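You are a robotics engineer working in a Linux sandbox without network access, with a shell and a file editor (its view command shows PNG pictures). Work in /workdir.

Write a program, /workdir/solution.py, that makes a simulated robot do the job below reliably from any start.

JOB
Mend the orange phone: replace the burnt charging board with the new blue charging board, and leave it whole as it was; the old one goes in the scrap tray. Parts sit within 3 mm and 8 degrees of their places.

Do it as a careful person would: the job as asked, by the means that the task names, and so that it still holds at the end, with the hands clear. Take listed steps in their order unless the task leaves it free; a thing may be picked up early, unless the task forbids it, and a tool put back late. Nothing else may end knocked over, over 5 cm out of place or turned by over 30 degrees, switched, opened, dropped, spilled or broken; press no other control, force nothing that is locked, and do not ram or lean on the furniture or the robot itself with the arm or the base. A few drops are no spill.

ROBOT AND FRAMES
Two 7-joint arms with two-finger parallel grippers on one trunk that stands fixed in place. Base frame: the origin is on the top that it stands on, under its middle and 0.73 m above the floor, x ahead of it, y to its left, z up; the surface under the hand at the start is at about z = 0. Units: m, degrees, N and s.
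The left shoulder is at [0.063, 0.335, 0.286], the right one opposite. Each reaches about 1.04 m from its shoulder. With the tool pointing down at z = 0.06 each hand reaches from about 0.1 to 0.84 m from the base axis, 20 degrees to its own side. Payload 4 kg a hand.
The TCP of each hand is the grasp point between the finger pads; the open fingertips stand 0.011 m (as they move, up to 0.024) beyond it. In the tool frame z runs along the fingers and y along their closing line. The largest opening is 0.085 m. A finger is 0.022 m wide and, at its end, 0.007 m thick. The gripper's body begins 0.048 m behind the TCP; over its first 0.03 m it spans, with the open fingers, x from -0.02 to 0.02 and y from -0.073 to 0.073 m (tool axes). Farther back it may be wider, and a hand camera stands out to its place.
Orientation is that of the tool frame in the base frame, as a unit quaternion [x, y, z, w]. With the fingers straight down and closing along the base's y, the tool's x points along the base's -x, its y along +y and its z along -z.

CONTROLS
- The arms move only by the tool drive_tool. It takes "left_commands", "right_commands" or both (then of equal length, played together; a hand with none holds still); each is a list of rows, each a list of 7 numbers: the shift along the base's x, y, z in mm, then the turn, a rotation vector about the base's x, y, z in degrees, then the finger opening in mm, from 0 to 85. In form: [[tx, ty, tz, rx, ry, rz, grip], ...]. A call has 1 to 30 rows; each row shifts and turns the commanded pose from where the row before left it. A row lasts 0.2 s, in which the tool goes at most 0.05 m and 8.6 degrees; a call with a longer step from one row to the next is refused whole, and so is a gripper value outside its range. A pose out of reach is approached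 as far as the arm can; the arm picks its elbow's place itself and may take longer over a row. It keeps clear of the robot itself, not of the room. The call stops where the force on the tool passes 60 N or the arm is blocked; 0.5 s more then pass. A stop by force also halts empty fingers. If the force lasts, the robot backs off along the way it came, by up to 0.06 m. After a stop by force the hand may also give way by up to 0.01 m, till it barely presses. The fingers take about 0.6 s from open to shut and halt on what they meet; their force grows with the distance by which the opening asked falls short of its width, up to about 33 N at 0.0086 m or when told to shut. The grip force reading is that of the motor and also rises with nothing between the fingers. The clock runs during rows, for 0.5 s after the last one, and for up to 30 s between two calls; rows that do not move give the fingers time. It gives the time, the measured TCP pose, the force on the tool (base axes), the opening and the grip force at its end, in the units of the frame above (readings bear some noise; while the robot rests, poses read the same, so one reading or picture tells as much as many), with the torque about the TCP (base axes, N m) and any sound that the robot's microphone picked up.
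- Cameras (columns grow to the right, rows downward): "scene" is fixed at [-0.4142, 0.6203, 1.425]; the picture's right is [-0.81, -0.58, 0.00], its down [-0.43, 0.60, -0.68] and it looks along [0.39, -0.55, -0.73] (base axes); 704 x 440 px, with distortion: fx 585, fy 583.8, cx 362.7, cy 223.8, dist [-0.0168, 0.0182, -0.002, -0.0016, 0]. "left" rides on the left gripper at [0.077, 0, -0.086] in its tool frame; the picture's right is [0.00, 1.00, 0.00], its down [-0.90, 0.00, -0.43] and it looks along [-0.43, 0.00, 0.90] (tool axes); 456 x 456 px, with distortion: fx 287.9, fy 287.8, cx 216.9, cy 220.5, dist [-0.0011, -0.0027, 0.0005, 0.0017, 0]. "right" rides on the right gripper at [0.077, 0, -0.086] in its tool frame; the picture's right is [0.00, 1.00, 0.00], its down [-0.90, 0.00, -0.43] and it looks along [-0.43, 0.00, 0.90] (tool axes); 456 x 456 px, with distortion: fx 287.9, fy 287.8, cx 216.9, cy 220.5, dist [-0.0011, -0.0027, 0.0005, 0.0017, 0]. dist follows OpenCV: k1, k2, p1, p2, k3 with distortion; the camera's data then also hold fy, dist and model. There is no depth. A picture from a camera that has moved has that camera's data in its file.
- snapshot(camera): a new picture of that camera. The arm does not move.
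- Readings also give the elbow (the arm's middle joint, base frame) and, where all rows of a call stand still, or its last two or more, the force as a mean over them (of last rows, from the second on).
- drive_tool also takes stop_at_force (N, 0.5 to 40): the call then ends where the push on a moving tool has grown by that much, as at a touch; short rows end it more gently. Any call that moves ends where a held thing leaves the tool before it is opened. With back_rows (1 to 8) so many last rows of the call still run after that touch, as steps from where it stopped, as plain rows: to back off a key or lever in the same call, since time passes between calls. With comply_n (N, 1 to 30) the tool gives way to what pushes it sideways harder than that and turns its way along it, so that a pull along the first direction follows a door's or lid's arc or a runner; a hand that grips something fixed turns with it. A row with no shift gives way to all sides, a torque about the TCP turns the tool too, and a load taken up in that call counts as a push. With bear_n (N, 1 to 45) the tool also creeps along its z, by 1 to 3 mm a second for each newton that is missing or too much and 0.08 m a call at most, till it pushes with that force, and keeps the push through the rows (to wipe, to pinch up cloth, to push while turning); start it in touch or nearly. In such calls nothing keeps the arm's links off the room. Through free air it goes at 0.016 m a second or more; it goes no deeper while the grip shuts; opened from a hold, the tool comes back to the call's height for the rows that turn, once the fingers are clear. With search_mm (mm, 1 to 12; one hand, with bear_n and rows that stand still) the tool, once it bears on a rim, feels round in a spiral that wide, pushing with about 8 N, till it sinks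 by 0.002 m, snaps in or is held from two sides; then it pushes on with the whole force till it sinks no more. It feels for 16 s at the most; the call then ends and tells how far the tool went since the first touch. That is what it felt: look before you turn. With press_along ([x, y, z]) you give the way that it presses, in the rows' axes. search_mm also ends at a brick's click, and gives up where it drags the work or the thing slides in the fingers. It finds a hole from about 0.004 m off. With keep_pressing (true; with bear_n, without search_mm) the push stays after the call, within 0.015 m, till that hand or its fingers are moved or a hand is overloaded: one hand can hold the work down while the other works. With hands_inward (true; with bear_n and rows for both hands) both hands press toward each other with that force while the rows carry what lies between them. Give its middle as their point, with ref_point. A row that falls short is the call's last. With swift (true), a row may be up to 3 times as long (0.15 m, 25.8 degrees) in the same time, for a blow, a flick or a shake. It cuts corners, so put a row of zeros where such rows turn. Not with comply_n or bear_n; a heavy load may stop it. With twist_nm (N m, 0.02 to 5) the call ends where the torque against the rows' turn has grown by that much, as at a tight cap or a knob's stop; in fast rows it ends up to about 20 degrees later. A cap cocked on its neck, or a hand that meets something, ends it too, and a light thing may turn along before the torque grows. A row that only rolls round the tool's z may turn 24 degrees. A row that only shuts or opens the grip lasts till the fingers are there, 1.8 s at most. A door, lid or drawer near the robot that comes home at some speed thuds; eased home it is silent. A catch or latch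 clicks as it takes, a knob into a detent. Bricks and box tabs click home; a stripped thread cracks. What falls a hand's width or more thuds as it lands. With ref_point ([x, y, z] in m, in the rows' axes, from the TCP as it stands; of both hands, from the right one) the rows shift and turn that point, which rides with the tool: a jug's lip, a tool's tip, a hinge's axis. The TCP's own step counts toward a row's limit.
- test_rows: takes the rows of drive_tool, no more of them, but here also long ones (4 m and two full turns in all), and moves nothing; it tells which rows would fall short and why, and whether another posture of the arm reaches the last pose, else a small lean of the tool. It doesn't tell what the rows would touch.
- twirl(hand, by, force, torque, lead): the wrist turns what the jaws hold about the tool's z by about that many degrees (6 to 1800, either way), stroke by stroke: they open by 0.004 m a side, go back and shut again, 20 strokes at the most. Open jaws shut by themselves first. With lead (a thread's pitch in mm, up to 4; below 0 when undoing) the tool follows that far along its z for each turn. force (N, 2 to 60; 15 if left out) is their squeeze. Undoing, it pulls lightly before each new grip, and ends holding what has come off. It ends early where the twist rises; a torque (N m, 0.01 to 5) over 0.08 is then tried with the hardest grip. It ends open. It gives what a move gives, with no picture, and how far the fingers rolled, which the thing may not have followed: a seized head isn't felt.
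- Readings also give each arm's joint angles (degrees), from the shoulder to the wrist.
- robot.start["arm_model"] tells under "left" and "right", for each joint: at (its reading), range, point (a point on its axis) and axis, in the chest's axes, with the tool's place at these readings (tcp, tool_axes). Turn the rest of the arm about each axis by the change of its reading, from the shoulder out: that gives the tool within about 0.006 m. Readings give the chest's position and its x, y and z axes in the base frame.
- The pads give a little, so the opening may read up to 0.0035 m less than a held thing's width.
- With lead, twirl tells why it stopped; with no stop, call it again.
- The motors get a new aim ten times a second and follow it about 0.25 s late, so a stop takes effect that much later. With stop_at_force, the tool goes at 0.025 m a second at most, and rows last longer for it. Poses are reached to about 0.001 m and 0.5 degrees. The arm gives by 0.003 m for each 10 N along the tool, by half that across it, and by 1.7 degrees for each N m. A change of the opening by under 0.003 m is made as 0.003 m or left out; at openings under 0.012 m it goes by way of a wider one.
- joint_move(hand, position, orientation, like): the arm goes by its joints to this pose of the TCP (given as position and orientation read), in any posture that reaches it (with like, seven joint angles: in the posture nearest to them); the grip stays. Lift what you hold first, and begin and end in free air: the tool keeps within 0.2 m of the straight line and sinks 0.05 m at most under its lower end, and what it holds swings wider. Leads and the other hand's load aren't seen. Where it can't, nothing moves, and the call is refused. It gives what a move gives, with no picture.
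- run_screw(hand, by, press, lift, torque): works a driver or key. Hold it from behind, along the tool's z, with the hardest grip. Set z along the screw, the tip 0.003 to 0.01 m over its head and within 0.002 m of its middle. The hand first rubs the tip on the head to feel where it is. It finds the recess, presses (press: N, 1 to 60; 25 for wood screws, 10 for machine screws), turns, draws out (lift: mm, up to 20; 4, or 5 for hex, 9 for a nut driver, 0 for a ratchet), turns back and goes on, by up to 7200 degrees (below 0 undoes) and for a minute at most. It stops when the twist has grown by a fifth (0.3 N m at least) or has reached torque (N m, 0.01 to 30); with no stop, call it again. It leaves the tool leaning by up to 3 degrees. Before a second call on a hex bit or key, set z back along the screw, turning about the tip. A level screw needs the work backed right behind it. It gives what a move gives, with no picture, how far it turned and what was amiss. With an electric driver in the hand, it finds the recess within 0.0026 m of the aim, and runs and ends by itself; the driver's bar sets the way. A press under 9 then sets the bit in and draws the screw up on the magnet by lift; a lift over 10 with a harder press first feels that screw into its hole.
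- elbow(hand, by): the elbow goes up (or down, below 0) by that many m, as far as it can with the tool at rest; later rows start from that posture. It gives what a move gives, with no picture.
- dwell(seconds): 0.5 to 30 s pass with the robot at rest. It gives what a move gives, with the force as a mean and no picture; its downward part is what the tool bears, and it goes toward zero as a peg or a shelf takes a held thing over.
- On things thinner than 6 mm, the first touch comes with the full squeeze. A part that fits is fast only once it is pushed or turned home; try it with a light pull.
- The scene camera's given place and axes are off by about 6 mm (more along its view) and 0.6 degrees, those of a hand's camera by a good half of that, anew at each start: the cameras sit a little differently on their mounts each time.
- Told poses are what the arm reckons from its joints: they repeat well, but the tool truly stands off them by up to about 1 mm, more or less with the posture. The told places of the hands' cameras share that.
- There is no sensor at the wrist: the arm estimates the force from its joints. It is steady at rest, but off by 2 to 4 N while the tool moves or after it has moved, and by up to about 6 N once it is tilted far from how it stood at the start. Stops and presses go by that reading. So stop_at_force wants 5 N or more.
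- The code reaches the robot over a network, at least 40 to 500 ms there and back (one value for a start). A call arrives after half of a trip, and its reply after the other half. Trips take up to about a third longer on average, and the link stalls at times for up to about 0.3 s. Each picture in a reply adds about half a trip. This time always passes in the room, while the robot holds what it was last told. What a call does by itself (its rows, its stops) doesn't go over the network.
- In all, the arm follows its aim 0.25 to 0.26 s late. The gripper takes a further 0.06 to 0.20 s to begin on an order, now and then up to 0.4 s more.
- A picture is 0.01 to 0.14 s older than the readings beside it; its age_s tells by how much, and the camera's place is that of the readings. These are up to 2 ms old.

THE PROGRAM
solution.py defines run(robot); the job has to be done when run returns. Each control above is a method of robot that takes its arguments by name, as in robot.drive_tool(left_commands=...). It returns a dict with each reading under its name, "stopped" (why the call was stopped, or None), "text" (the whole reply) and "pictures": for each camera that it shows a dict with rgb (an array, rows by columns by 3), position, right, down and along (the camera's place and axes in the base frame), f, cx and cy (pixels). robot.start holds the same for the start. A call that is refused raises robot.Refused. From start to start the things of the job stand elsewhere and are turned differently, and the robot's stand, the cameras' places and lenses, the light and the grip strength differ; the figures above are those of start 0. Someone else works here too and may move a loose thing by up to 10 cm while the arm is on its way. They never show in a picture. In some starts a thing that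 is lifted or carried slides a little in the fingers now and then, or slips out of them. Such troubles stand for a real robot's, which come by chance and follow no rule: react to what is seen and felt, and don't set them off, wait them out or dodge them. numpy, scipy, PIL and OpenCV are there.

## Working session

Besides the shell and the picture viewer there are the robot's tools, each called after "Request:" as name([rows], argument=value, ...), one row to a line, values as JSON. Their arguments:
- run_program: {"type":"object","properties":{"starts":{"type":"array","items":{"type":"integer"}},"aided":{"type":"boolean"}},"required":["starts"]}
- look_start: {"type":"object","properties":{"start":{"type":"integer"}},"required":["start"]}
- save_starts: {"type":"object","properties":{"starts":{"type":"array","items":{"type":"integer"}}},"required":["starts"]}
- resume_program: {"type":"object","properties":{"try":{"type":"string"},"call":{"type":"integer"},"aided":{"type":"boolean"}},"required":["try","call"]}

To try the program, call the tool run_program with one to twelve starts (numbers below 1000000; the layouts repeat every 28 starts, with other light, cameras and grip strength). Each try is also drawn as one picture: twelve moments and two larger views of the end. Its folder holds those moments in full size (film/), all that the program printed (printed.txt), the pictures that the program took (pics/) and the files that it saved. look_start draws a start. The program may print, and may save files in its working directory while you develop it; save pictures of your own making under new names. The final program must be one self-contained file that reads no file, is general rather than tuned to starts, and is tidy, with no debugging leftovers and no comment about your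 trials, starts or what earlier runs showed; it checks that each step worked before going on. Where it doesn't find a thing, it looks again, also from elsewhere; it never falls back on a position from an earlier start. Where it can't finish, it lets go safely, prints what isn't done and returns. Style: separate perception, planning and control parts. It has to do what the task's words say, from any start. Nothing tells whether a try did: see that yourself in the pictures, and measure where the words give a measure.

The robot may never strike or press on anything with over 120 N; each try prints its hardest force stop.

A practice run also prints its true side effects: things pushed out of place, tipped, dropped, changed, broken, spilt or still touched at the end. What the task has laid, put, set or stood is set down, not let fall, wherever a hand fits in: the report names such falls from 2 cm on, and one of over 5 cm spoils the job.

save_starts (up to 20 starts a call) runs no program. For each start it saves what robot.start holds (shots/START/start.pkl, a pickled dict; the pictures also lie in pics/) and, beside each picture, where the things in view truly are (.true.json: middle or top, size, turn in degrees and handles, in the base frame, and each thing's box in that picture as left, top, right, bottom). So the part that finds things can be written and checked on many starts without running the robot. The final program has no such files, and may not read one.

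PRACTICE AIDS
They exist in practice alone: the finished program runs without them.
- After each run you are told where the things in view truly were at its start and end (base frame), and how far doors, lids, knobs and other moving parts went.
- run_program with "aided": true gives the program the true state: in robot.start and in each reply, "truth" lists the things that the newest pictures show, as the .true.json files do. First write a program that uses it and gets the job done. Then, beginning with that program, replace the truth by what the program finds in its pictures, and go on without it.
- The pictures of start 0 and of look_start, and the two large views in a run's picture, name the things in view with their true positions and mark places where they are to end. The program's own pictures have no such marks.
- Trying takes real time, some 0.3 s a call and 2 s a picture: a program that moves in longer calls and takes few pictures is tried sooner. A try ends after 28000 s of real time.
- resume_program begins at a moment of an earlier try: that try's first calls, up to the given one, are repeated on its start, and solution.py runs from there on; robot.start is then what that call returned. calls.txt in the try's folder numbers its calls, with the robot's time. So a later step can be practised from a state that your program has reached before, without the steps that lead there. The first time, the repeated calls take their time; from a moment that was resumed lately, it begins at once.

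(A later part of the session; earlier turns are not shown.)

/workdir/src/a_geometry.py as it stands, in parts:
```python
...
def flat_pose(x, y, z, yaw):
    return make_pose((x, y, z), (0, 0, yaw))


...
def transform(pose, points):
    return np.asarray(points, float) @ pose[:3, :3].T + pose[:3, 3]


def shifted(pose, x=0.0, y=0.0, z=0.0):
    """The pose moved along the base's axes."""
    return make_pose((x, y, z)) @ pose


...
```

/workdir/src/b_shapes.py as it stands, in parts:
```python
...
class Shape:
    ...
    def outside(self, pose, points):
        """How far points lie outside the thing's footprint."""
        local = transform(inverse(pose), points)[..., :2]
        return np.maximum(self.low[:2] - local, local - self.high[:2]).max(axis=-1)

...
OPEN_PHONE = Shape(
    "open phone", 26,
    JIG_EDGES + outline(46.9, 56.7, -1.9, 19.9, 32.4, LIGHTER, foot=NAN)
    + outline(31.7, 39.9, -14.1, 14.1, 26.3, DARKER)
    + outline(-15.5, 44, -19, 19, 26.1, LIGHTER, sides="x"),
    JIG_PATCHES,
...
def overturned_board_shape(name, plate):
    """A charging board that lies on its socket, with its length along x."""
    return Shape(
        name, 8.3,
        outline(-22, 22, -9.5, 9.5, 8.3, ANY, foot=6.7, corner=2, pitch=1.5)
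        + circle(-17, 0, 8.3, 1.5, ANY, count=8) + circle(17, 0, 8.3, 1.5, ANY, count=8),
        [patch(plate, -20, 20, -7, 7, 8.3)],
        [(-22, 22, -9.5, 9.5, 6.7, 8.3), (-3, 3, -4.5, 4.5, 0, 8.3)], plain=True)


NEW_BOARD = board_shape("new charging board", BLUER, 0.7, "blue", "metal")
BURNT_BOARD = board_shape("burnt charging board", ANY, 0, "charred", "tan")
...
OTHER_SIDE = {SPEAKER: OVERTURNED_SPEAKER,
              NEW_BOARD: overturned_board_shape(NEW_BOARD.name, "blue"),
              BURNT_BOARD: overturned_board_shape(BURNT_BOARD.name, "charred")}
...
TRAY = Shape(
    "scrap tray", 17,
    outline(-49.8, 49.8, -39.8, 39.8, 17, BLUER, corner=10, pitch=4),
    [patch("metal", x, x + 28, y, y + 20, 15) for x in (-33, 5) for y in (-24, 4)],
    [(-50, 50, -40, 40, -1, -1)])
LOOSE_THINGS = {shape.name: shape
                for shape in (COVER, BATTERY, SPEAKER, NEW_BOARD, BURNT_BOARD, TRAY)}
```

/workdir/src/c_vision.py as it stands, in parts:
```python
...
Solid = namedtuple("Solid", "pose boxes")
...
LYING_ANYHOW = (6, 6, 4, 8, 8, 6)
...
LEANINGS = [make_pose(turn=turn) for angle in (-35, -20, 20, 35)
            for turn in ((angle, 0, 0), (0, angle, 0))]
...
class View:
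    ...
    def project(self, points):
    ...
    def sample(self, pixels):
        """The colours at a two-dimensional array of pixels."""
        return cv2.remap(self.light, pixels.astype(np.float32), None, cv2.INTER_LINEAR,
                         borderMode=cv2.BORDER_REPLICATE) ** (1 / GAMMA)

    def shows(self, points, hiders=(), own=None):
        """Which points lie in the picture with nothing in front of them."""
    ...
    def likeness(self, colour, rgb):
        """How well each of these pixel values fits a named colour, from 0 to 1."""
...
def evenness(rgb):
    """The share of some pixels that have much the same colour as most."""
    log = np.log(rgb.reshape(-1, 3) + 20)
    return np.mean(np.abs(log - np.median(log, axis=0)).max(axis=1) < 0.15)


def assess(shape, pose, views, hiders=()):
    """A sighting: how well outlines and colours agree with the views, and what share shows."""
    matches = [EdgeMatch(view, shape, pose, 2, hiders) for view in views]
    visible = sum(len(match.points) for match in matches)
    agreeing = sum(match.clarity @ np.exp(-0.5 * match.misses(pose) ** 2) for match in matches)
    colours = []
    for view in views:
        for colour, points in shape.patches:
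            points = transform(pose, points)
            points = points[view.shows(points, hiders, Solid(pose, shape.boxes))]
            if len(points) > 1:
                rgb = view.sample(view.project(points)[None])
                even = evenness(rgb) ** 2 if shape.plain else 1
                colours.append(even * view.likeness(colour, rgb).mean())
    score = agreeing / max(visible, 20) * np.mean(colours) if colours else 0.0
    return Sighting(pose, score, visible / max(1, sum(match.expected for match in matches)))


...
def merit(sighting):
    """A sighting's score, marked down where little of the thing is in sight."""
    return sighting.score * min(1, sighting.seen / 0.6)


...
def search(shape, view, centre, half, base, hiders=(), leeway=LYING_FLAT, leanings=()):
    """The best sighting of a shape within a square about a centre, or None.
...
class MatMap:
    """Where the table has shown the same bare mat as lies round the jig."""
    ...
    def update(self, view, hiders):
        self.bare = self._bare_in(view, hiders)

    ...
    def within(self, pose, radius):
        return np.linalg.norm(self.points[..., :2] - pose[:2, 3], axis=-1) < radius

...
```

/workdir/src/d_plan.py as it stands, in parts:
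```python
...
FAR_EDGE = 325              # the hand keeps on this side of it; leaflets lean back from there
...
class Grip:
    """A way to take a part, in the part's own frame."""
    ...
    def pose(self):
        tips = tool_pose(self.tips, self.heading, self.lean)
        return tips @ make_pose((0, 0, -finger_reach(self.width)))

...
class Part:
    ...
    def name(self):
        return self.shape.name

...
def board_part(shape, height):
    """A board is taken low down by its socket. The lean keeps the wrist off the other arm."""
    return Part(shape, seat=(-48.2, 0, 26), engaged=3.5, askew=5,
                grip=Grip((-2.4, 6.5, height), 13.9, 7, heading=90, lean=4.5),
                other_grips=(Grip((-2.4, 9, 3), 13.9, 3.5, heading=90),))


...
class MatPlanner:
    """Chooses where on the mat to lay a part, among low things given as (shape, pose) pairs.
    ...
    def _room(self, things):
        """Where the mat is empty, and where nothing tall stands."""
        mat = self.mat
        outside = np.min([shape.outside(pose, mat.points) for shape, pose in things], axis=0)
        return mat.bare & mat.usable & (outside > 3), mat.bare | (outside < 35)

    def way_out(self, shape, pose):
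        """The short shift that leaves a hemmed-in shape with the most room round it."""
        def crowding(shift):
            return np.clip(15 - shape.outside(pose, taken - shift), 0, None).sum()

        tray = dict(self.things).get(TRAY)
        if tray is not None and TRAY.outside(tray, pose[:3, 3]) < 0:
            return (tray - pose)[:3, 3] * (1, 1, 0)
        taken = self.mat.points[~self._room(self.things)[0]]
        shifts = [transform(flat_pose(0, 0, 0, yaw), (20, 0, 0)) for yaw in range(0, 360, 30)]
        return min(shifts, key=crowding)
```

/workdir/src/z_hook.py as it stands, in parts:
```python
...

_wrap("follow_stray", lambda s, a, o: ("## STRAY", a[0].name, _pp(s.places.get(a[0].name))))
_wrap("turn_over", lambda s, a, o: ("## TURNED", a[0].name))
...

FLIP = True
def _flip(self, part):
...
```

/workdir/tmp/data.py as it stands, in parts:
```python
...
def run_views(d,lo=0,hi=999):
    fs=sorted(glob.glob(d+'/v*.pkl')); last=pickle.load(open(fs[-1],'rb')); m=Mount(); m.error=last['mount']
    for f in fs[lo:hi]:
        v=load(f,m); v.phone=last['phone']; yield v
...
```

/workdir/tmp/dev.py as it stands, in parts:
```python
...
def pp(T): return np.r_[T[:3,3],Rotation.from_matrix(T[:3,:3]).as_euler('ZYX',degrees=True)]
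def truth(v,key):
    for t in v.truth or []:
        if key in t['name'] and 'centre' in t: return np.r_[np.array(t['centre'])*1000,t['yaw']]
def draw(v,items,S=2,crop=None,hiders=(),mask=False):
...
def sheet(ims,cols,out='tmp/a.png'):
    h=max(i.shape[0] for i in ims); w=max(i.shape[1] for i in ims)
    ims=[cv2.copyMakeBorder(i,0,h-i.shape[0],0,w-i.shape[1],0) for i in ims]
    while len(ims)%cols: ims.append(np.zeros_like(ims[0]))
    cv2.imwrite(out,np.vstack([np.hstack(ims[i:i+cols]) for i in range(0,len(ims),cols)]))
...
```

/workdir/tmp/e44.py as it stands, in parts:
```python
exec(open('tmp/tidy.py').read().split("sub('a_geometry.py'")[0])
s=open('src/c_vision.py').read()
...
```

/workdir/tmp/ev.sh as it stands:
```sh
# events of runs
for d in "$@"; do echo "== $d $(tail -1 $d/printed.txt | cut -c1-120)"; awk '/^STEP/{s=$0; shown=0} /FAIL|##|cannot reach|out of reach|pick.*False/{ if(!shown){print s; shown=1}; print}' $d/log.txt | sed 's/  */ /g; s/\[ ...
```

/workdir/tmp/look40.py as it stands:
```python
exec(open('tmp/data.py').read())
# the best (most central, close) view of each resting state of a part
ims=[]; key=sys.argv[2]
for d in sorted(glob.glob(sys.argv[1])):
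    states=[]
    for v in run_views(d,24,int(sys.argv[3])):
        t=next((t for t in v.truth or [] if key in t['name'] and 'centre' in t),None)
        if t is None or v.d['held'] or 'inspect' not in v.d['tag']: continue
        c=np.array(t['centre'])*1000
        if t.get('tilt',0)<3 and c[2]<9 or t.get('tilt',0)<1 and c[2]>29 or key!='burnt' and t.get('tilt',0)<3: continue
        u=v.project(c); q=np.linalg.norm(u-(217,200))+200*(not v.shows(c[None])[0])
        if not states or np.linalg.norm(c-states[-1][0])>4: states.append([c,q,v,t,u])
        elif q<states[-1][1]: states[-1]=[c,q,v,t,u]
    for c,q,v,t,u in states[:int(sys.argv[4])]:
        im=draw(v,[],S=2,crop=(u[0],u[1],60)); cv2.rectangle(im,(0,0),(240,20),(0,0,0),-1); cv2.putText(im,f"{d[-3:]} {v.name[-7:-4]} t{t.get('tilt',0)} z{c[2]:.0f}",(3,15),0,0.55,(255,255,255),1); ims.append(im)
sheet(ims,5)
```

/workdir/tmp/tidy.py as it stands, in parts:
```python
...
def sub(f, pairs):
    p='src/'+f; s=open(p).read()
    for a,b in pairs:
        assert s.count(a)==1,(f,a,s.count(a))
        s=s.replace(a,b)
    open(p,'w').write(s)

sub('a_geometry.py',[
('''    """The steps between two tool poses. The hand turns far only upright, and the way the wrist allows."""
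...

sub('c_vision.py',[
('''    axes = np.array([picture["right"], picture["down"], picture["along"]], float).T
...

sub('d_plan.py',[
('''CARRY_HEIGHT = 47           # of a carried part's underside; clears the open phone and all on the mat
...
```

```bash
cd /workdir; N=14 W=120 sh tmp/ev.sh runs/041_* | sed 's/new board/N/; s/follow_stray//; s/!! FAIL//'
```

```text
== runs/041_start124 The phone is mended.
STEP _flip N
 cannot reach x6
 ## FLIPPED
STEP put_in N
 >> track_down ('## FOUND', 'N', 'OVERTURNED', ([292., -27., -0., 105., -0., 0.]))
 cannot reach x4
 >> turn_over ('## TURNED', 'N')
  put_in the N needs a fresh grip
== runs/041_start125 Stopped: the new charging board is nowhere to be seen. Not done: put in the new charging board; put in the speaker modul
STEP _flip N
 cannot reach x11
 ## FLIPPED
STEP put_in N
 >>  ('## STRAY', 'N', ([341.78, -157.88, -0.73, 0. , 0. , 0. ]))
  track_down the N is nowhere to be seen
 >> draw_clear ('## DRAG', 'N', ([347.78, -154.88, -0.73, 0. , 0. , 0. ]), ([337.78, -137.56]))
 >>  ('## STRAY', 'N', ([337.78, -137.56, -0.73, 0. , 0. , 0. ]))
  track_down the N is nowhere to be seen
 >> draw_clear ('## DRAG', 'N', ([338.78, -139.88, -0.73, 0. , 0. , 0. ]), ([338.78, -119.88]))
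 >>  ('## STRAY', 'N', ([338.78, -119.88, -0.73, 0. , 0. , 0. ]))
  track_down the N is nowhere to be seen
 >> draw_clear ('## DRAG', 'N', ([338.78, -121.88, -0.73, 0. , 0. , 0. ]), ([338.78, -101.88]))
 >>  ('## STRAY', 'N', ([338.78, -101.88, -0.73, 0. , 0. , 0. ]))
== runs/041_start127 The phone is mended.
STEP _flip N
 cannot reach x1
 ## FLIPPED
STEP put_in N
 >>  ('## STRAY', 'N', ([280.82, -46.69, -0.13, 0. , 0. , 0. ]))
  track_down the N is nowhere to be seen
 >> draw_clear ('## DRAG', 'N', ([283.82, -43.69, -0.13, 0. , 0. , 0. ]), ([266.5 , -33.69]))
 >>  ('## STRAY', 'N', ([266.5 , -33.69, -0.13, 0. , 0. , 0. ]))
  track_down the N is nowhere to be seen
 >> draw_clear ('## DRAG', 'N', ([259.82, -40.69, -0.13, 0. , 0. , 0. ]), ([279.82, -40.69]))
 >>  ('## STRAY', 'N', ([279.82, -40.69, -0.13, 0. , 0. , 0. ]))
  track_down the N is nowhere to be seen
 >> draw_clear ('## DRAG', 'N', ([283.82, -37.69, -0.13, 0. , 0. , 0. ]), ([263.82, -37.69]))
 >>  ('## STRAY', 'N', ([263.82, -37.69, -0.13, 0. , 0. , 0. ]))
== runs/041_start133 The phone is mended.
STEP _flip N
 cannot reach x5
 ## FLIPPED
STEP put_in N
 >> track_down ('## FOUND', 'N', 'OVERTURNED', ([326., -34., -0., 96., -0., 0.]))
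 cannot reach x1
 >> turn_over ('## TURNED', 'N')
  put_in the N needs a fresh grip
```

```bash
cd /workdir && cat > tmp/t45.py <<'EOF'
exec(open('tmp/data.py').read())
ims=[]; U=OTHER_SIDE[NEW_BOARD]
for d in ('041_start124','041_start125','041_start127','041_start133'):
    k=0
    for v in run_views('runs/'+d,30,70):
        t=next((t for t in v.truth or [] if 'new blue' in t['name'] and 'centre' in t),None)
        if t is None or 'inspect' not in v.d['tag'] or t.get('tilt',0)<30 or v.d['held']: continue
        c=truth(v,'new blue'); H=[Solid(v.phone,OPEN_PHONE.boxes)]; u=v.project(c[:3])
        if not v.shows(c[None,:3])[0]: continue
        r=search(U,v,c[:2],20,0,H,LYING_ANYHOW,LEANINGS)
        P=r.pose if r else flat_pose(*c[:2],0,c[3]); rgb=v.sample(v.project(transform(P,U.patches[0][1]))[None]); L=np.log(rgb+6)[0]
        print(d[-3:],v.name[-7:-4],t['tilt'],c,r and f"{r.score:.2f} {r.seen:.2f}",f"even {evenness(rgb):.2f} blue {v.likeness('blue',rgb).mean():.2f}",np.median(rgb[0],axis=0).round(0),np.median(L[:,:2]-L[:,1:],axis=0),round(np.median(rgb.mean(axis=-1))/v.brightness,2))
        ims.append(draw(v,[(U,P)],S=3,crop=(u[0],u[1],42))); k+=1
        if k==(1 if d[-1] in '43' else 4): break
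sheet(ims,5)
EOF
timeout 300 python tmp/t45.py
```

```text
124 034 180 [292. -27.   4. 106.] 0.64 0.79 even 0.84 blue 1.00 [ 44.  74. 125.] [-0.48 -0.49] 0.88
125 040 180 [ 342. -156.    4.   23.] 0.79 0.70 even 0.72 blue 0.88 [ 47.  78. 133.] [-0.47 -0.5 ] 1.03
125 041 180 [ 342. -156.    4.   23.] 0.83 1.00 even 0.94 blue 1.00 [ 54.  78. 122.] [-0.33 -0.43] 0.91
125 042 180 [ 342. -156.    4.   23.] 0.15 1.00 even 0.41 blue 1.00 [ 37.  63. 106.] [-0.49 -0.48] 0.73
125 048 180 [ 342. -156.    4.   23.] 0.73 1.00 even 0.88 blue 1.00 [ 54.  86. 141.] [-0.42 -0.47] 1.05
127 034 180 [280. -47.   4.  49.] 0.78 0.96 even 0.91 blue 1.00 [ 52.  89. 153.] [-0.49 -0.51] 1.23
127 035 180 [280. -47.   4.  49.] 0.83 1.00 even 0.94 blue 1.00 [ 45.  71. 120.] [-0.42 -0.49] 0.94
127 036 180 [280. -47.   4.  49.] 0.57 1.00 even 0.78 blue 1.00 [ 61.  86. 133.] [-0.33 -0.43] 1.08
127 042 180 [280. -47.   4.  49.] 0.89 1.00 even 0.97 blue 1.00 [ 71. 104. 164.] [-0.36 -0.44] 1.42
133 034 180 [325. -33.   4.  96.] 0.49 1.00 even 0.75 blue 1.00 [ 65.  83. 118.] [-0.22 -0.35] 0.87
```

View /workdir/tmp/a.png

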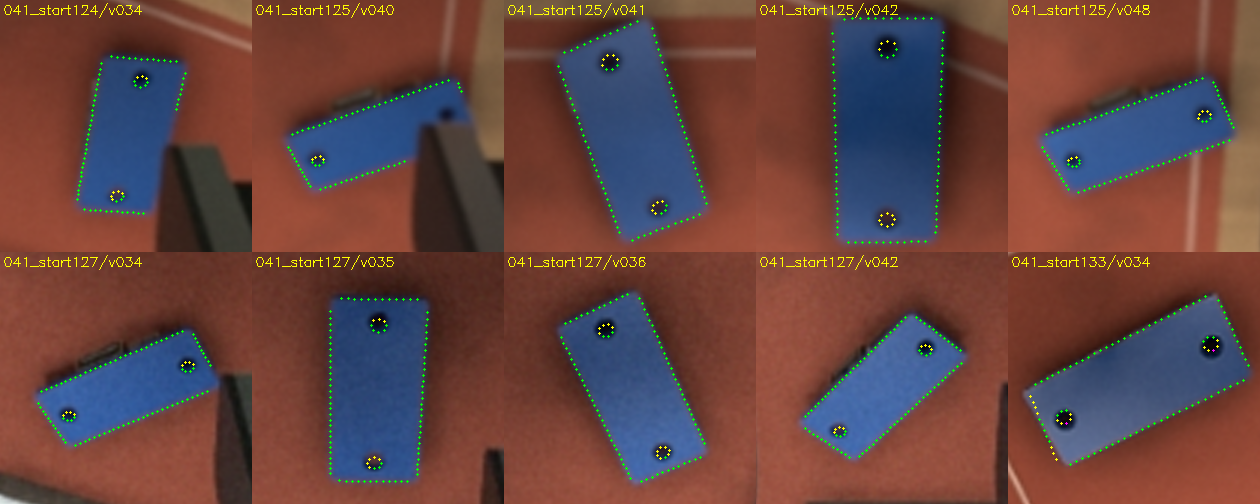

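```bash
cd /workdir && sed -i 's/circle(-17, 0, 8.3, 1.5, ANY, count=8) + circle(17, 0, 8.3, 1.5, ANY, count=8)/circle(-17, 0, 8.3, 1.8, ANY, count=8) + circle(17, 0, 8.3, 1.8, ANY, count=8)/' src/b_shapes.py && cat > tmp/t46.py <<'EOF'
exec(open('tmp/data.py').read())
S=[]
def collect(runs,key,s,lo,hi,over,n):
    for d in runs:
        k=0
        for v in run_views('runs/'+d,lo,hi):
            t=next((t for t in v.truth or [] if key in t['name'] and 'centre' in t),None)
            if t is None or 'inspect' not in v.d['tag'] or v.d['held'] or (t.get('tilt',0)>160)!=over or 5<t.get('tilt',0)<160: continue
            c=truth(v,key); u=v.project(c[:3])
            if not v.shows(transform(flat_pose(*c),[(0,0,4),(20,0,4),(-20,0,4),(0,15,4),(0,-15,4)])).all(): continue
            S.append((key[:3]+('-under' if over else '-UPRIGHT'),v,OTHER_SIDE[s],c,c[2]-4.3-(0 if over else 6.7))); k+=1
            if k==n: break
collect(['041_start124','041_start125','041_start127','041_start133'],'new blue',NEW_BOARD,30,70,True,4)
collect(['038_start125','038_start127','038_start129','038_start131'],'burnt',BURNT_BOARD,26,60,True,3)
collect(['041_start124','041_start125','041_start127','041_start133'],'new blue',NEW_BOARD,26,50,False,2)
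collect(['038_start126','038_start128','038_start130','040_start130','041_start127'],'burnt',BURNT_BOARD,26,40,False,2)
for d,n,c in (('127',27,(113,-195,12)),('129',28,(170,-207,5)),('124',28,(211,-211,5))):
    S.append(('wide',next(run_views('runs/038_start'+d,n-1,n)),OTHER_SIDE[BURNT_BOARD],np.array(c+(0,)),0))
def mk(th,p):
    def e(rgb):
        log=np.log(rgb.reshape(-1,3)+20); return np.mean(np.abs(np.diff(log,axis=0)).max(axis=1)<th)**(p/2)
    return e
old=evenness
for name,e in (('old',old),('.15^2',mk(.15,2)),('.2^2',mk(.2,2)),('.25^2',mk(.25,2)),('.25^3',mk(.25,3))):
    evenness=e; R={}
    for tag,v,s,c,b in S:
        r=search(s,v,c[:2],120 if tag=='wide' else 15,b,[Solid(v.phone,OPEN_PHONE.boxes)] if c[2]<25 else [],LYING_ANYHOW)
        R.setdefault(tag,[]).append(round(100*merit(r)) if r else 0)
    print(name,*(f"{k}:{sorted(x) if k!='wide' else x}" for k,x in R.items()),flush=True)
EOF
timeout 550 python tmp/t46.py | tr -d ','
```

```text
old new-under:[16 42 50 55 74 74 75 78 79 79 79 86 89 91 96 96] bur-under:[38 57 62 63 64 65 92 92 92 94 95 96] new-UPRIGHT:[0 1 8 8 8 11 13 15] bur-UPRIGHT:[12 13 14 15 16 17] wide:[57 53 79]
.15^2 new-under:[62 63 69 72 73 73 83 90 91 91 92 96 96 96 96 97] bur-under:[59 59 61 61 78 92 92 92 94 94 95 96] new-UPRIGHT:[14 19 20 22 22 24 25 25] bur-UPRIGHT:[17 29 31 33 41 42] wide:[57 53 79]
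.2^2 new-under:[73 74 83 84 92 95 96 96 96 96 96 96 97 97 97 98] bur-under:[63 64 65 65 83 92 92 92 94 94 95 96] new-UPRIGHT:[23 24 25 27 28 29 33 34] bur-UPRIGHT:[19 37 40 40 42 45] wide:[57 53 79]
.25^2 new-under:[79 84 85 89 95 96 96 96 96 96 96 97 97 97 98 98] bur-under:[64 67 69 70 90 92 92 92 94 94 95 96] new-UPRIGHT:[25 27 27 28 29 30 39 43] bur-UPRIGHT:[19 37 40 40 45 47] wide:[57 53 79]
.25^3 new-under:[71 78 79 86 95 96 96 96 96 96 96 97 97 97 98 98] bur-under:[62 66 67 69 90 92 92 92 94 94 95 96] new-UPRIGHT:[15 17 17 19 20 21 32 36] bur-UPRIGHT:[10 27 29 31 32 33] wide:[57 53 79]
```

```bash
cd /workdir && cat > tmp/e45.py <<'EOF'
exec(open('tmp/tidy.py').read().split("sub('a_geometry.py'")[0])
sub('c_vision.py',[('''    """The share of some pixels that have much the same colour as most."""
    log = np.log(rgb.reshape(-1, 3) + 20)
    return np.mean(np.abs(log - np.median(log, axis=0)).max(axis=1) < 0.15)
''','''    """How free a run of pixels is of sudden changes of colour, from 0 to 1."""
    steps = np.diff(np.log(rgb.reshape(-1, 3) + 20), axis=0)
    return np.mean(np.abs(steps).max(axis=1) < 0.25) ** 2
'''),('even = evenness(rgb) ** 2 if','even = evenness(rgb) if')])
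EOF
python tmp/e45.py; python - <<'EOF'
exec(open('/workdir/tmp/data.py').read())
v=next(run_views('runs/038_start124',27,28)); s=OTHER_SIDE[BURNT_BOARD]
for H in ([Solid(v.phone,OPEN_PHONE.boxes)],[Solid(v.phone,OPEN_PHONE.boxes)]+[Solid(P,LOOSE_THINGS[m].boxes) for m,P in v.d['places'].items() if m!=s.name]):
    r=search(s,v,(211,-211),120,0,H,LYING_ANYHOW,LEANINGS); print(merit(r),r.seen,pp(r.pose))
print({k:pp(P)[:4].round(0) for k,P in v.d['places'].items()})
EOF
sed -i 's/^DROP_CHANCE = .*/DROP_CHANCE = 0.85/; s/^FLIP = True/FLIP = False/' src/z_hook.py; sh build.sh
```

```text
0.7915665119807367 0.6326530612244898 [265.91 -96.9    0.1   90.14   1.07   1.32]
0.39940236680236524 1.0 [ 279.4  -186.39    0.65  116.57  -10.82   12.13]
{'back cover': array([174., -92.,  -0.,   0.]), 'battery': array([ 136., -178.,   -0.,    0.]), 'speaker module': array([282., -98.,  -1.,   0.]), 'burnt charging board': array([ 240., -232.,   -1.,    0.]), 'scrap tray': array([ 319., -195.,   -1.,  -63.]), 'new charging board': array([ 208., -167.,   16.,  -18.])}
1689 solution.py
```

Request:
run_program(starts=[142,143,144,145,146,147], aided=true)

```text
start 142: the program ran to its end; ended at 902 s after 458 calls; force stops 0; side effects: none; picture: runs/042_start142/film.png
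truly, at the start (base frame, m): new blue charging board middle [0.182, -0.155, 0.018], turned -76.0 degrees; orange back cover middle [0.195, -0.275, 0.034], turned -90.0 degrees; scrap top [0.265, -0.065, 0.004], turned -90.0 degrees; leaflet middle [0.464, -0.73, 0.133], turned -90.0 degrees; leaflet middle [0.468, -0.149, 0.133], turned -81.0 degrees; green round cell middle [0.242, -0.584, 0.037], turned -90.0 degrees; green round cell middle [0.242, -0.54, 0.037], turned -90.0 degrees; green round cell middle [0.242, -0.496, 0.037], turned -90.0 degrees; green round cell middle [0.198, -0.584, 0.037], turned -90.0 degrees; green round cell middle [0.198, -0.54, 0.037], turned -90.0 degrees; wooden cell block middle [0.22, -0.54, 0.008], turned -90.0 degrees; green round cell middle [0.198, -0.496, 0.037], turned -90.0 degrees; brass nozzle middle [0.42, 0.13, 0.019], turned -90.0 degrees; perforated heat guard middle [0.42, 0.215, 0.016], turned -90.0 degrees; knurled ring nut middle [0.33, 0.145, 0.014], turned -90.0 degrees; scrap tray middle [0.265, -0.065, 0.009], turned -90.0 degrees
truly, at the end (base frame, m): orange back cover middle [0.195, -0.275, 0.034], turned -90.0 degrees; burnt charging board middle [0.266, -0.064, 0.008], turned -90.0 degrees; scrap top [0.265, -0.065, 0.004], turned -90.0 degrees; scrap tray middle [0.265, -0.065, 0.009], turned -90.0 degrees; steel barrel middle [0.24, 0.085, 0.037], turned -90.0 degrees; white rest block middle [0.181, -0.158, 0.007], turned -76.0 degrees; leaflet middle [0.468, -0.149, 0.133], turned -81.0 degrees; green round cell middle [0.242, -0.584, 0.037], turned -90.0 degrees; green round cell middle [0.242, -0.54, 0.037], turned -90.0 degrees; green round cell middle [0.198, -0.584, 0.037], turned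 -90.0 degrees; green round cell middle [0.198, -0.54, 0.037], turned -90.0 degrees; green round cell middle [0.242, -0.496, 0.037], turned -90.0 degrees; leaflet middle [0.464, -0.73, 0.133], turned -90.0 degrees; green round cell middle [0.198, -0.496, 0.037], turned -90.0 degrees; wooden cell block middle [0.22, -0.54, 0.008], turned -90.0 degrees; black bottom cap middle [0.065, -0.595, 0.009], turned -90.0 degrees
Trying again: the new charging board slipped out of the fingers.
Trying again: the new charging board slipped out of the fingers.
Trying again: the fingers cannot get round the new charging board.
The phone is mended.

start 143: the program ran to its end; ended at 485 s after 248 calls; force stops 0; side effects: none; picture: runs/042_start143/film.png
truly, at the start (base frame, m): new blue charging board middle [0.28, -0.169, 0.018], turned -72.0 degrees; orange back cover middle [0.195, -0.275, 0.034], turned -90.0 degrees; leaflet middle [0.464, -0.73, 0.133], turned -90.0 degrees; leaflet middle [0.457, -0.162, 0.133], turned -85.0 degrees; green round cell middle [0.242, -0.584, 0.037], turned -90.0 degrees; green round cell middle [0.242, -0.54, 0.037], turned -90.0 degrees; green round cell middle [0.242, -0.496, 0.037], turned -90.0 degrees; green round cell middle [0.198, -0.584, 0.037], turned -90.0 degrees; green round cell middle [0.198, -0.54, 0.037], turned -90.0 degrees; wooden cell block middle [0.22, -0.54, 0.008], turned -90.0 degrees; green round cell middle [0.198, -0.496, 0.037], turned -90.0 degrees; brass nozzle middle [0.42, 0.13, 0.019], turned -90.0 degrees; perforated heat guard middle [0.42, 0.215, 0.016], turned -90.0 degrees; knurled ring nut middle [0.33, 0.145, 0.014], turned -90.0 degrees; white rest block middle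 [0.28, -0.169, 0.007], turned -72.0 degrees; leaflet middle [0.584, 0.34, 0.133], turned -90.0 degrees
truly, at the end (base frame, m): orange back cover middle [0.195, -0.275, 0.034], turned -90.0 degrees; burnt charging board middle [0.106, -0.168, 0.008], turned -90.0 degrees; scrap top [0.105, -0.167, 0.004], turned -36.0 degrees; scrap tray middle [0.105, -0.167, 0.009], turned -36.0 degrees; white rest block middle [0.28, -0.169, 0.007], turned -72.0 degrees; leaflet middle [0.457, -0.162, 0.133], turned -85.0 degrees; yellow cell spacer middle [0.065, -0.48, 0.011], turned -90.0 degrees; green round cell middle [0.242, -0.584, 0.037], turned -90.0 degrees; green round cell middle [0.242, -0.54, 0.037], turned -90.0 degrees; green round cell middle [0.198, -0.584, 0.037], turned -90.0 degrees; green round cell middle [0.198, -0.54, 0.037], turned -90.0 degrees; green round cell middle [0.198, -0.496, 0.037], turned -90.0 degrees; green round cell middle [0.242, -0.496, 0.037], turned -90.0 degrees; leaflet middle [0.464, -0.73, 0.133], turned -90.0 degrees; wooden cell block middle [0.22, -0.54, 0.008], turned -90.0 degrees; knurled ring nut middle [0.33, 0.145, 0.014], turned -90.0 degrees
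Trying again: the battery slipped out of the fingers.
The phone is mended.

start 144: the program ran to its end; ended at 629 s after 315 calls; force stops 0; side effects: none; picture: runs/042_start144/film.png
truly, at the start (base frame, m): new blue charging board middle [0.209, -0.174, 0.018], turned -115.0 degrees; orange back cover middle [0.195, -0.275, 0.034], turned -90.0 degrees; scrap top [0.265, -0.065, 0.004], turned -90.0 degrees; leaflet middle [0.464, -0.73, 0.133], turned -90.0 degrees; leaflet middle [0.478, -0.13, 0.133], turned -107.0 degrees; scrap tray middle [0.265, -0.065, 0.009], turned -90.0 degrees; steel barrel middle [0.24, 0.085, 0.037], turned -90.0 degrees; brass nozzle middle [0.42, 0.13, 0.019], turned -90.0 degrees; knurled ring nut middle [0.33, 0.145, 0.014], turned -90.0 degrees; green round cell middle [0.242, -0.584, 0.037], turned -90.0 degrees; mica sleeve middle [0.24, 0.155, 0.025], turned -90.0 degrees; green round cell middle [0.242, -0.54, 0.037], turned -90.0 degrees; green round cell middle [0.242, -0.496, 0.037], turned -90.0 degrees; perforated heat guard middle [0.42, 0.215, 0.016], turned -90.0 degrees; white rest block middle [0.209, -0.174, 0.007], turned -115.0 degrees; green round cell middle [0.198, -0.584, 0.037], turned -90.0 degrees
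truly, at the end (base frame, m): orange back cover middle [0.195, -0.275, 0.034], turned -90.0 degrees; burnt charging board middle [0.265, -0.067, 0.008], turned -90.0 degrees; scrap top [0.265, -0.065, 0.004], turned -90.0 degrees; scrap tray middle [0.265, -0.065, 0.009], turned -90.0 degrees; steel barrel middle [0.24, 0.085, 0.037], turned -90.0 degrees; white rest block middle [0.21, -0.172, 0.007], turned -116.0 degrees; leaflet middle [0.478, -0.13, 0.133], turned -107.0 degrees; green round cell middle [0.242, -0.584, 0.037], turned -90.0 degrees; green round cell middle [0.242, -0.54, 0.037], turned -90.0 degrees; green round cell middle [0.198, -0.584, 0.037], turned -90.0 degrees; green round cell middle [0.198, -0.54, 0.037], turned -90.0 degrees; green round cell middle [0.242, -0.496, 0.037], turned -90.0 degrees; leaflet middle [0.464, -0.73, 0.133], turned -90.0 degrees; green round cell middle [0.198, -0.496, 0.037], turned -90.0 degrees; wooden cell block middle [0.22, -0.54, 0.008], turned -90.0 degrees; black bottom cap middle [0.065, -0.595, 0.009], turned -90.0 degrees
Trying again: the new charging board slipped out of the fingers.
Trying again: the new charging board needs a fresh grip.
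Trying again: the new charging board slipped out of the fingers.
Trying again: the new charging board sits askew in the fingers.
The phone is mended.

start 145: the program ran to its end; ended at 498 s after 261 calls; force stops 0; side effects: none; picture: runs/042_start145/film.png
truly, at the start (base frame, m): new blue charging board middle [0.268, -0.135, 0.018], turned -120.0 degrees; orange back cover middle [0.195, -0.275, 0.034], turned -90.0 degrees; scrap top [0.134, -0.166, 0.004], turned 104.0 degrees; leaflet middle [0.492, -0.142, 0.133], turned -90.0 degrees; green round cell middle [0.242, -0.496, 0.037], turned -90.0 degrees; green round cell middle [0.242, -0.54, 0.037], turned -90.0 degrees; green round cell middle [0.242, -0.584, 0.037], turned -90.0 degrees; green round cell middle [0.198, -0.496, 0.037], turned -90.0 degrees; leaflet middle [0.464, -0.73, 0.133], turned -90.0 degrees; wooden cell block middle [0.22, -0.54, 0.008], turned -90.0 degrees; brass nozzle middle [0.42, 0.13, 0.019], turned -90.0 degrees; white rest block middle [0.268, -0.135, 0.007], turned -120.0 degrees; knurled ring nut middle [0.33, 0.145, 0.014], turned -90.0 degrees; perforated heat guard middle [0.42, 0.215, 0.016], turned -90.0 degrees; steel barrel middle [0.24, 0.085, 0.037], turned -90.0 degrees
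truly, at the end (base frame, m): orange back cover middle [0.195, -0.275, 0.034], turned -90.0 degrees; burnt charging board middle [0.135, -0.168, 0.008], turned -90.0 degrees; scrap top [0.133, -0.166, 0.004], turned 103.0 degrees; scrap tray middle [0.133, -0.166, 0.009], turned 103.0 degrees; white rest block middle [0.268, -0.135, 0.007], turned -120.0 degrees; leaflet middle [0.492, -0.142, 0.133], turned -90.0 degrees; green round cell middle [0.242, -0.584, 0.037], turned -90.0 degrees; yellow cell spacer middle [0.065, -0.48, 0.011], turned -90.0 degrees; green round cell middle [0.242, -0.54, 0.037], turned -90.0 degrees; green round cell middle [0.198, -0.496, 0.037], turned -90.0 degrees; green round cell middle [0.198, -0.584, 0.037], turned -90.0 degrees; green round cell middle [0.198, -0.54, 0.037], turned -90.0 degrees; green round cell middle [0.242, -0.496, 0.037], turned -90.0 degrees; leaflet middle [0.464, -0.73, 0.133], turned -90.0 degrees; knurled ring nut middle [0.33, 0.145, 0.014], turned -90.0 degrees; wooden cell block middle [0.22, -0.54, 0.008], turned -90.0 degrees
Trying again: the new charging board slipped out of the fingers.
Trying again: the new charging board slipped out of the fingers.
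The phone is mended.

start 146: the program ran to its end; ended at 1024 s after 519 calls; force stops 0; side effects: none; picture: runs/042_start146/film.png
truly, at the start (base frame, m): new blue charging board middle [0.196, -0.171, 0.018], turned -89.0 degrees; orange back cover middle [0.195, -0.275, 0.034], turned -90.0 degrees; scrap top [0.265, -0.065, 0.004], turned -90.0 degrees; leaflet middle [0.492, -0.131, 0.133], turned -98.0 degrees; scrap tray middle [0.265, -0.065, 0.009], turned -90.0 degrees; green round cell middle [0.242, -0.496, 0.037], turned -90.0 degrees; green round cell middle [0.242, -0.54, 0.037], turned -90.0 degrees; brass nozzle middle [0.42, 0.13, 0.019], turned -90.0 degrees; green round cell middle [0.242, -0.584, 0.037], turned -90.0 degrees; green round cell middle [0.198, -0.496, 0.037], turned -90.0 degrees; green round cell middle [0.198, -0.54, 0.037], turned -90.0 degrees; steel barrel middle [0.24, 0.085, 0.037], turned -90.0 degrees; green round cell middle [0.198, -0.584, 0.037], turned -90.0 degrees; leaflet middle [0.464, -0.73, 0.133], turned -90.0 degrees; knurled ring nut middle [0.33, 0.145, 0.014], turned -90.0 degrees; wooden cell block middle [0.22, -0.54, 0.008], turned -90.0 degrees
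truly, at the end (base frame, m): orange back cover middle [0.195, -0.275, 0.034], turned -90.0 degrees; burnt charging board middle [0.264, -0.066, 0.008], turned -90.0 degrees; scrap top [0.265, -0.065, 0.004], turned -90.0 degrees; scrap tray middle [0.265, -0.065, 0.009], turned -90.0 degrees; steel barrel middle [0.24, 0.085, 0.037], turned -90.0 degrees; white rest block middle [0.196, -0.17, 0.007], turned -89.0 degrees; leaflet middle [0.492, -0.131, 0.133], turned -98.0 degrees; mica sleeve middle [0.24, 0.155, 0.025], turned -90.0 degrees; knurled ring nut middle [0.33, 0.145, 0.014], turned -90.0 degrees; brass nozzle middle [0.42, 0.13, 0.019], turned -90.0 degrees; orange insulating ring middle [0.33, 0.225, 0.004], turned -90.0 degrees; perforated heat guard middle [0.42, 0.215, 0.016], turned -90.0 degrees; green round cell middle [0.242, -0.584, 0.037], turned -90.0 degrees; green round cell middle [0.242, -0.54, 0.037], turned -90.0 degrees; green round cell middle [0.198, -0.584, 0.037], turned -90.0 degrees; green round cell middle [0.198, -0.54, 0.037], turned -90.0 degrees
Trying again: the new charging board slipped out of the fingers.
Trying again: the fingers cannot get round the new charging board.
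Trying again: the new charging board needs a fresh grip.
Trying again: the new charging board slipped out of the fingers.
The phone is mended.

start 147: the program ran to its end; ended at 1088 s after 529 calls; force stops 0; side effects: none; picture: runs/042_start147/film.png
truly, at the start (base frame, m): new blue charging board middle [0.197, -0.181, 0.018], turned -84.0 degrees; orange back cover middle [0.195, -0.275, 0.034], turned -90.0 degrees; scrap top [0.184, -0.085, 0.004], turned -8.0 degrees; leaflet middle [0.433, -0.173, 0.133], turned -93.0 degrees; leaflet middle [0.464, -0.73, 0.133], turned -90.0 degrees; brass nozzle middle [0.42, 0.13, 0.019], turned -90.0 degrees; green round cell middle [0.242, -0.54, 0.037], turned -90.0 degrees; green round cell middle [0.242, -0.496, 0.037], turned -90.0 degrees; green round cell middle [0.242, -0.584, 0.037], turned -90.0 degrees; steel barrel middle [0.24, 0.085, 0.037], turned -90.0 degrees; knurled ring nut middle [0.33, 0.145, 0.014], turned -90.0 degrees; scrap tray middle [0.184, -0.085, 0.009], turned -8.0 degrees; wooden cell block middle [0.22, -0.54, 0.008], turned -90.0 degrees; white rest block middle [0.197, -0.181, 0.007], turned -84.0 degrees; perforated heat guard middle [0.42, 0.215, 0.016], turned -90.0 degrees; mica sleeve middle [0.24, 0.155, 0.025], turned -90.0 degrees
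truly, at the end (base frame, m): new blue charging board middle [0.194, -0.354, 0.004], turned -90.0 degrees; thick battery pack middle [0.122, -0.186, 0.005], turned -91.0 degrees; speaker module middle [0.287, -0.04, 0.006], turned -22.0 degrees; orange back cover middle [0.279, -0.152, 0.008], turned 0.0 degrees; burnt charging board middle [0.184, -0.086, 0.008], turned -89.0 degrees; scrap top [0.184, -0.085, 0.004], turned -8.0 degrees; green round cell middle [0.198, -0.496, 0.037], turned -90.0 degrees; green round cell middle [0.242, -0.496, 0.037], turned -90.0 degrees; green round cell middle [0.198, -0.54, 0.037], turned -90.0 degrees; white rest block middle [0.206, -0.182, 0.007], turned -90.0 degrees; green round cell middle [0.242, -0.54, 0.037], turned -90.0 degrees; yellow cell spacer middle [0.065, -0.48, 0.011], turned -90.0 degrees; wooden cell block middle [0.22, -0.54, 0.008], turned -90.0 degrees; green round cell middle [0.198, -0.584, 0.037], turned -90.0 degrees; green round cell middle [0.242, -0.584, 0.037], turned -90.0 degrees; leaflet middle [0.433, -0.173, 0.133], turned -93.0 degrees
Trying again: the new charging board slipped out of the fingers.
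Trying again: the new charging board slipped out of the fingers.
Trying again: the fingers cannot get round the new charging board.
Trying again: the fingers cannot get round the new charging board.
Trying again: the fingers cannot get round the new charging board.
Trying again: the fingers cannot get round the new charging board.
Stopped: the new charging board needs a fresh grip. Not done: put in the new charging board; put in the speaker module; put in the battery; put in the back cover; check the tray.
```

```bash
cd /workdir; N=14 W=110 sh tmp/ev.sh runs/042_* | sed 's/new board/N/; s/follow_stray//; s/!! FAIL//' | grep -v "slipped out\|^STEP"; python tmp/look40.py 'runs/042_*' 'new blue' 90 3
```

```text
== runs/042_start142 The phone is mended.
 ## FORCED DROP N [147.77 -274.47 47.75 0.4 0.18 0.12]
 >> track_down ('## FOUND', 'N', 'upright', ([156., -218., 7., -1., -0., -17.]))
 ## FORCED DROP N [155.84 -218.56 52.24 -0.46 -0.17 -16.61]
 >> track_down ('## FOUND', 'N', 'OVERTURNED', ([133., -223., 2., -47., -7., -3.]))
 >> pick ('N', False, (0, 0, 2), 0)
 >> draw_clear ('## DRAG', 'N', ([133.07, -224.11, 3.31, -46.68, -8.26, -5.43]), ([150.39, -214.11]))
 >> pick ('N', False, (0, 0, 2), 90)
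 >> draw_clear ('## DRAG', 'N', ([142.7 , -219. , 0.14, -45.12, -0. , -0.01]), ([160.02, -209. ]))
 >> pick ('N', False, (18, 0, 2), 0)
 >> draw_clear ('## DRAG', 'N', ([151.05, -217.74, 2. , -37.76, -5.91, -5.28]), ([168.37, -207.74]))
 >> pick ('N', False, (-18, 0, 2), 0)
== runs/042_start143 The phone is mended.
== runs/042_start144 The phone is mended.
 ## FORCED DROP N [160.83 -252.23 45.61 -5.93 0.08 -0.21]
 >> pick ('N', False, (-2.4, 6.5, 3.6), 90)
 >> draw_clear ('## DRAG', 'N', ([180.08, -217.71, 3.47, -26.05, -0. , -0.01]), ([170.08, -200.39]))
  put_in the N needs a fresh grip
 ## FORCED DROP N [181.05 -194.78 51. -23.41 -0. -0.41]
  put_in the N sits askew in the fingers
== runs/042_start145 The phone is mended.
 ## FORCED DROP N [193.14 -221.75 48.48 -11.87 0.32 0.48]
 ## FORCED DROP N [206.9 -197.02 42.44 -18.49 0.1 0.05]
== runs/042_start146 The phone is mended.
 ## FORCED DROP N [159.49 -249.03 46.24 -0.25 0.15 0.12]
 >> track_down ('## FOUND', 'N', 'OVERTURNED', ([150., -215., 3., 63., 0., -0.]))
 >> pick ('N', False, (0, 0, 2), 0)
 >> draw_clear ('## DRAG', 'N', ([149.66, -214.99, 2.91, 62.98, -0.01, -0.01]), ([166.98, -204.99]))
 >> pick ('N', False, (18, 0, 2), 0)
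 >> draw_clear ('## DRAG', 'N', ([164.56, -206.39, 2.05, 62.97, 4.61, 10.33]), ([147.24, -216.39]))
 >> pick ('N', False, (-18, 0, 2), 0)
 >> draw_clear ('## DRAG', 'N', ([151.74, -217.38, 2.84, 62.35, -0.02, -0. ]), ([169.06, -207.38]))
 >> pick ('N', False, (0, 0, 2), 180)
 >> draw_clear ('## DRAG', 'N', ([165.16, -212.13, 1.2 , 60.67, 5.97, 2.03]), ([165.16, -192.13]))
 207 t413 put_in/locate_upright/turn_over/fetch/pick/move p[168.6 -207.4 75.3] h128.0 F[0. 1. -1.9] o49.5 ["ro
 >> pick ('N', False, (0, 0, 2), 270)
== runs/042_start147 Stopped: the new charging board needs a fresh grip. Not done: put in the new charging board; put in the speaker module; 
 ## FORCED DROP N [196.68 -180.4 43.34 5.77 -0.16 -0.3 ]
 ## FORCED DROP N [153.07 -263.13 46.16 1.06 -0.04 -0.28]
 >> track_down ('## FOUND', 'N', 'upright', ([168., -203., 6., -2., 31., 1.]))
 >> pick ('N', False, (-2.4, 6.5, 3.6), 90)
 >> draw_clear ('## DRAG', 'N', ([163. , -202.68, 9.11, 3.25, 48.59, 1.34]), ([183. , -202.68]))
 >> pick ('N', False, (-2.4, 9, 3), 90)
 >> draw_clear ('## DRAG', 'N', ([168.51, -204.78, 2.88, 0.09, 23.79, -0.02]), ([168.51, -184.78]))
 >> pick ('N', False, (-2.4, 6.5, 3.6), 270)
 >> draw_clear ('## DRAG', 'N', ([170.48, -187.36, -0.33, 0.89, 0. , 0. ]), ([170.48, -207.36]))
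 >> pick ('N', False, (-2.4, 9, 3), 270)
 >> draw_clear ('## DRAG', 'N', ([169.92, -207.43, -0.36, 1.58, -0. , -0. ]), ([169.92, -187.43]))
```

```bash
cd /workdir && cat > tmp/e46.py <<'EOF'
exec(open('tmp/tidy.py').read().split("sub('a_geometry.py'")[0])
s=open('src/d_plan.py').read()
a=s.index('    def way_out(')
s=s[:a]+'''    def way_out(self, shape, pose):
        """The straight shift that takes a hemmed-in shape to where it has the most room."""
        def cost(shift):
            rubbing = sum((shape.outside(pose, taken - share * shift) < -3).sum()
                          for share in (0.25, 0.5, 0.75, 1))
            crowding = np.clip(15 - shape.outside(pose, taken - shift), 0, None).sum()
            return crowding + 10 * rubbing + np.linalg.norm(shift)

        tray, points = dict(self.things).get(TRAY), self.mat.points
        if tray is not None and TRAY.outside(tray, pose[:3, 3]) < 0:
            return (tray - pose)[:3, 3] * (1, 1, 0)
        free = self._room(self.things)[0] & (points[..., 0] < FAR_EDGE)
        taken = points[~free & self.mat.within(pose, 150)]
        return min((transform(flat_pose(0, 0, 0, yaw), (length, 0, 0))
                    for yaw in range(0, 360, 15) for length in (20, 40, 60)), key=cost)

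'''
open('src/d_plan.py','w').write(s)
sub('d_plan.py',[('''                other_grips=(Grip((-2.4, 9, 3), 13.9, 3.5, heading=90),))
''','''                other_grips=(Grip((-2.4, 3.1, 4), 12.8, 5),
                             Grip((-2.4, 9, 3), 13.9, 3.5, heading=90)))
''')])
EOF
python tmp/e46.py; tail -c 300 src/d_plan.py | cat -A | tail -4; cat > tmp/t47.py <<'EOF'
exec(open('tmp/data.py').read())
ims=[]
for d,s,P in (('042_start142',OTHER_SIDE[NEW_BOARD],flat_pose(133,-224,0,-47)),('042_start146',OTHER_SIDE[NEW_BOARD],flat_pose(150,-215,0,63)),('042_start147',NEW_BOARD,flat_pose(170,-207,0,1)),('042_start144',NEW_BOARD,flat_pose(180,-218,0,-26))):
    mat=None
    for v in run_views('runs/'+d,5,31):
        if 'find_room' in v.d['tag']:
            mat=mat or MatMap(v,v.d['phone']); mat.update(v,[Solid(v.d['phone'],OPEN_PHONE.boxes)]+[Solid(Q,LOOSE_THINGS[n].boxes) for n,Q in v.d['places'].items()])
    th=[(LOOSE_THINGS[n],Q) for n,Q in v.d['places'].items() if n!=s.name]+[(OPEN_PHONE,v.d['phone'])]
    pl=MatPlanner(v.d['phone'],mat,th); im=cv2.cvtColor(np.uint8(pl._room(th)[0])*120,cv2.COLOR_GRAY2BGR); t=time.time()
    for k,col in enumerate(((0,0,255),(0,255,255),(0,255,0))):
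        im[s.outside(P,mat.points)<0]=col; sh=pl.way_out(s,P); print(d,P[:2,3],sh.round(0)); P=shifted(P,*sh)
    ims.append(cv2.resize(im[70:180,85:215][::-1,::-1],None,fx=2.4,fy=2.4,interpolation=cv2.INTER_NEAREST))
sheet(ims,4)
EOF
python tmp/t47.py | awk 'NR%3==1'
```

```text
        taken = points[~free & self.mat.within(pose, 150)]$
        return min((transform(flat_pose(0, 0, 0, yaw), (length, 0, 0))$
                    for yaw in range(0, 360, 15) for length in (20, 40, 60)), key=cost)$
$
042_start142 [ 133. -224.] [58. 16.  0.]
042_start146 [ 150. -215.] [-60.   0.   0.]
042_start147 [ 170. -207.] [ 0. 60.  0.]
042_start144 [ 180. -218.] [-10.  39.   0.]
```

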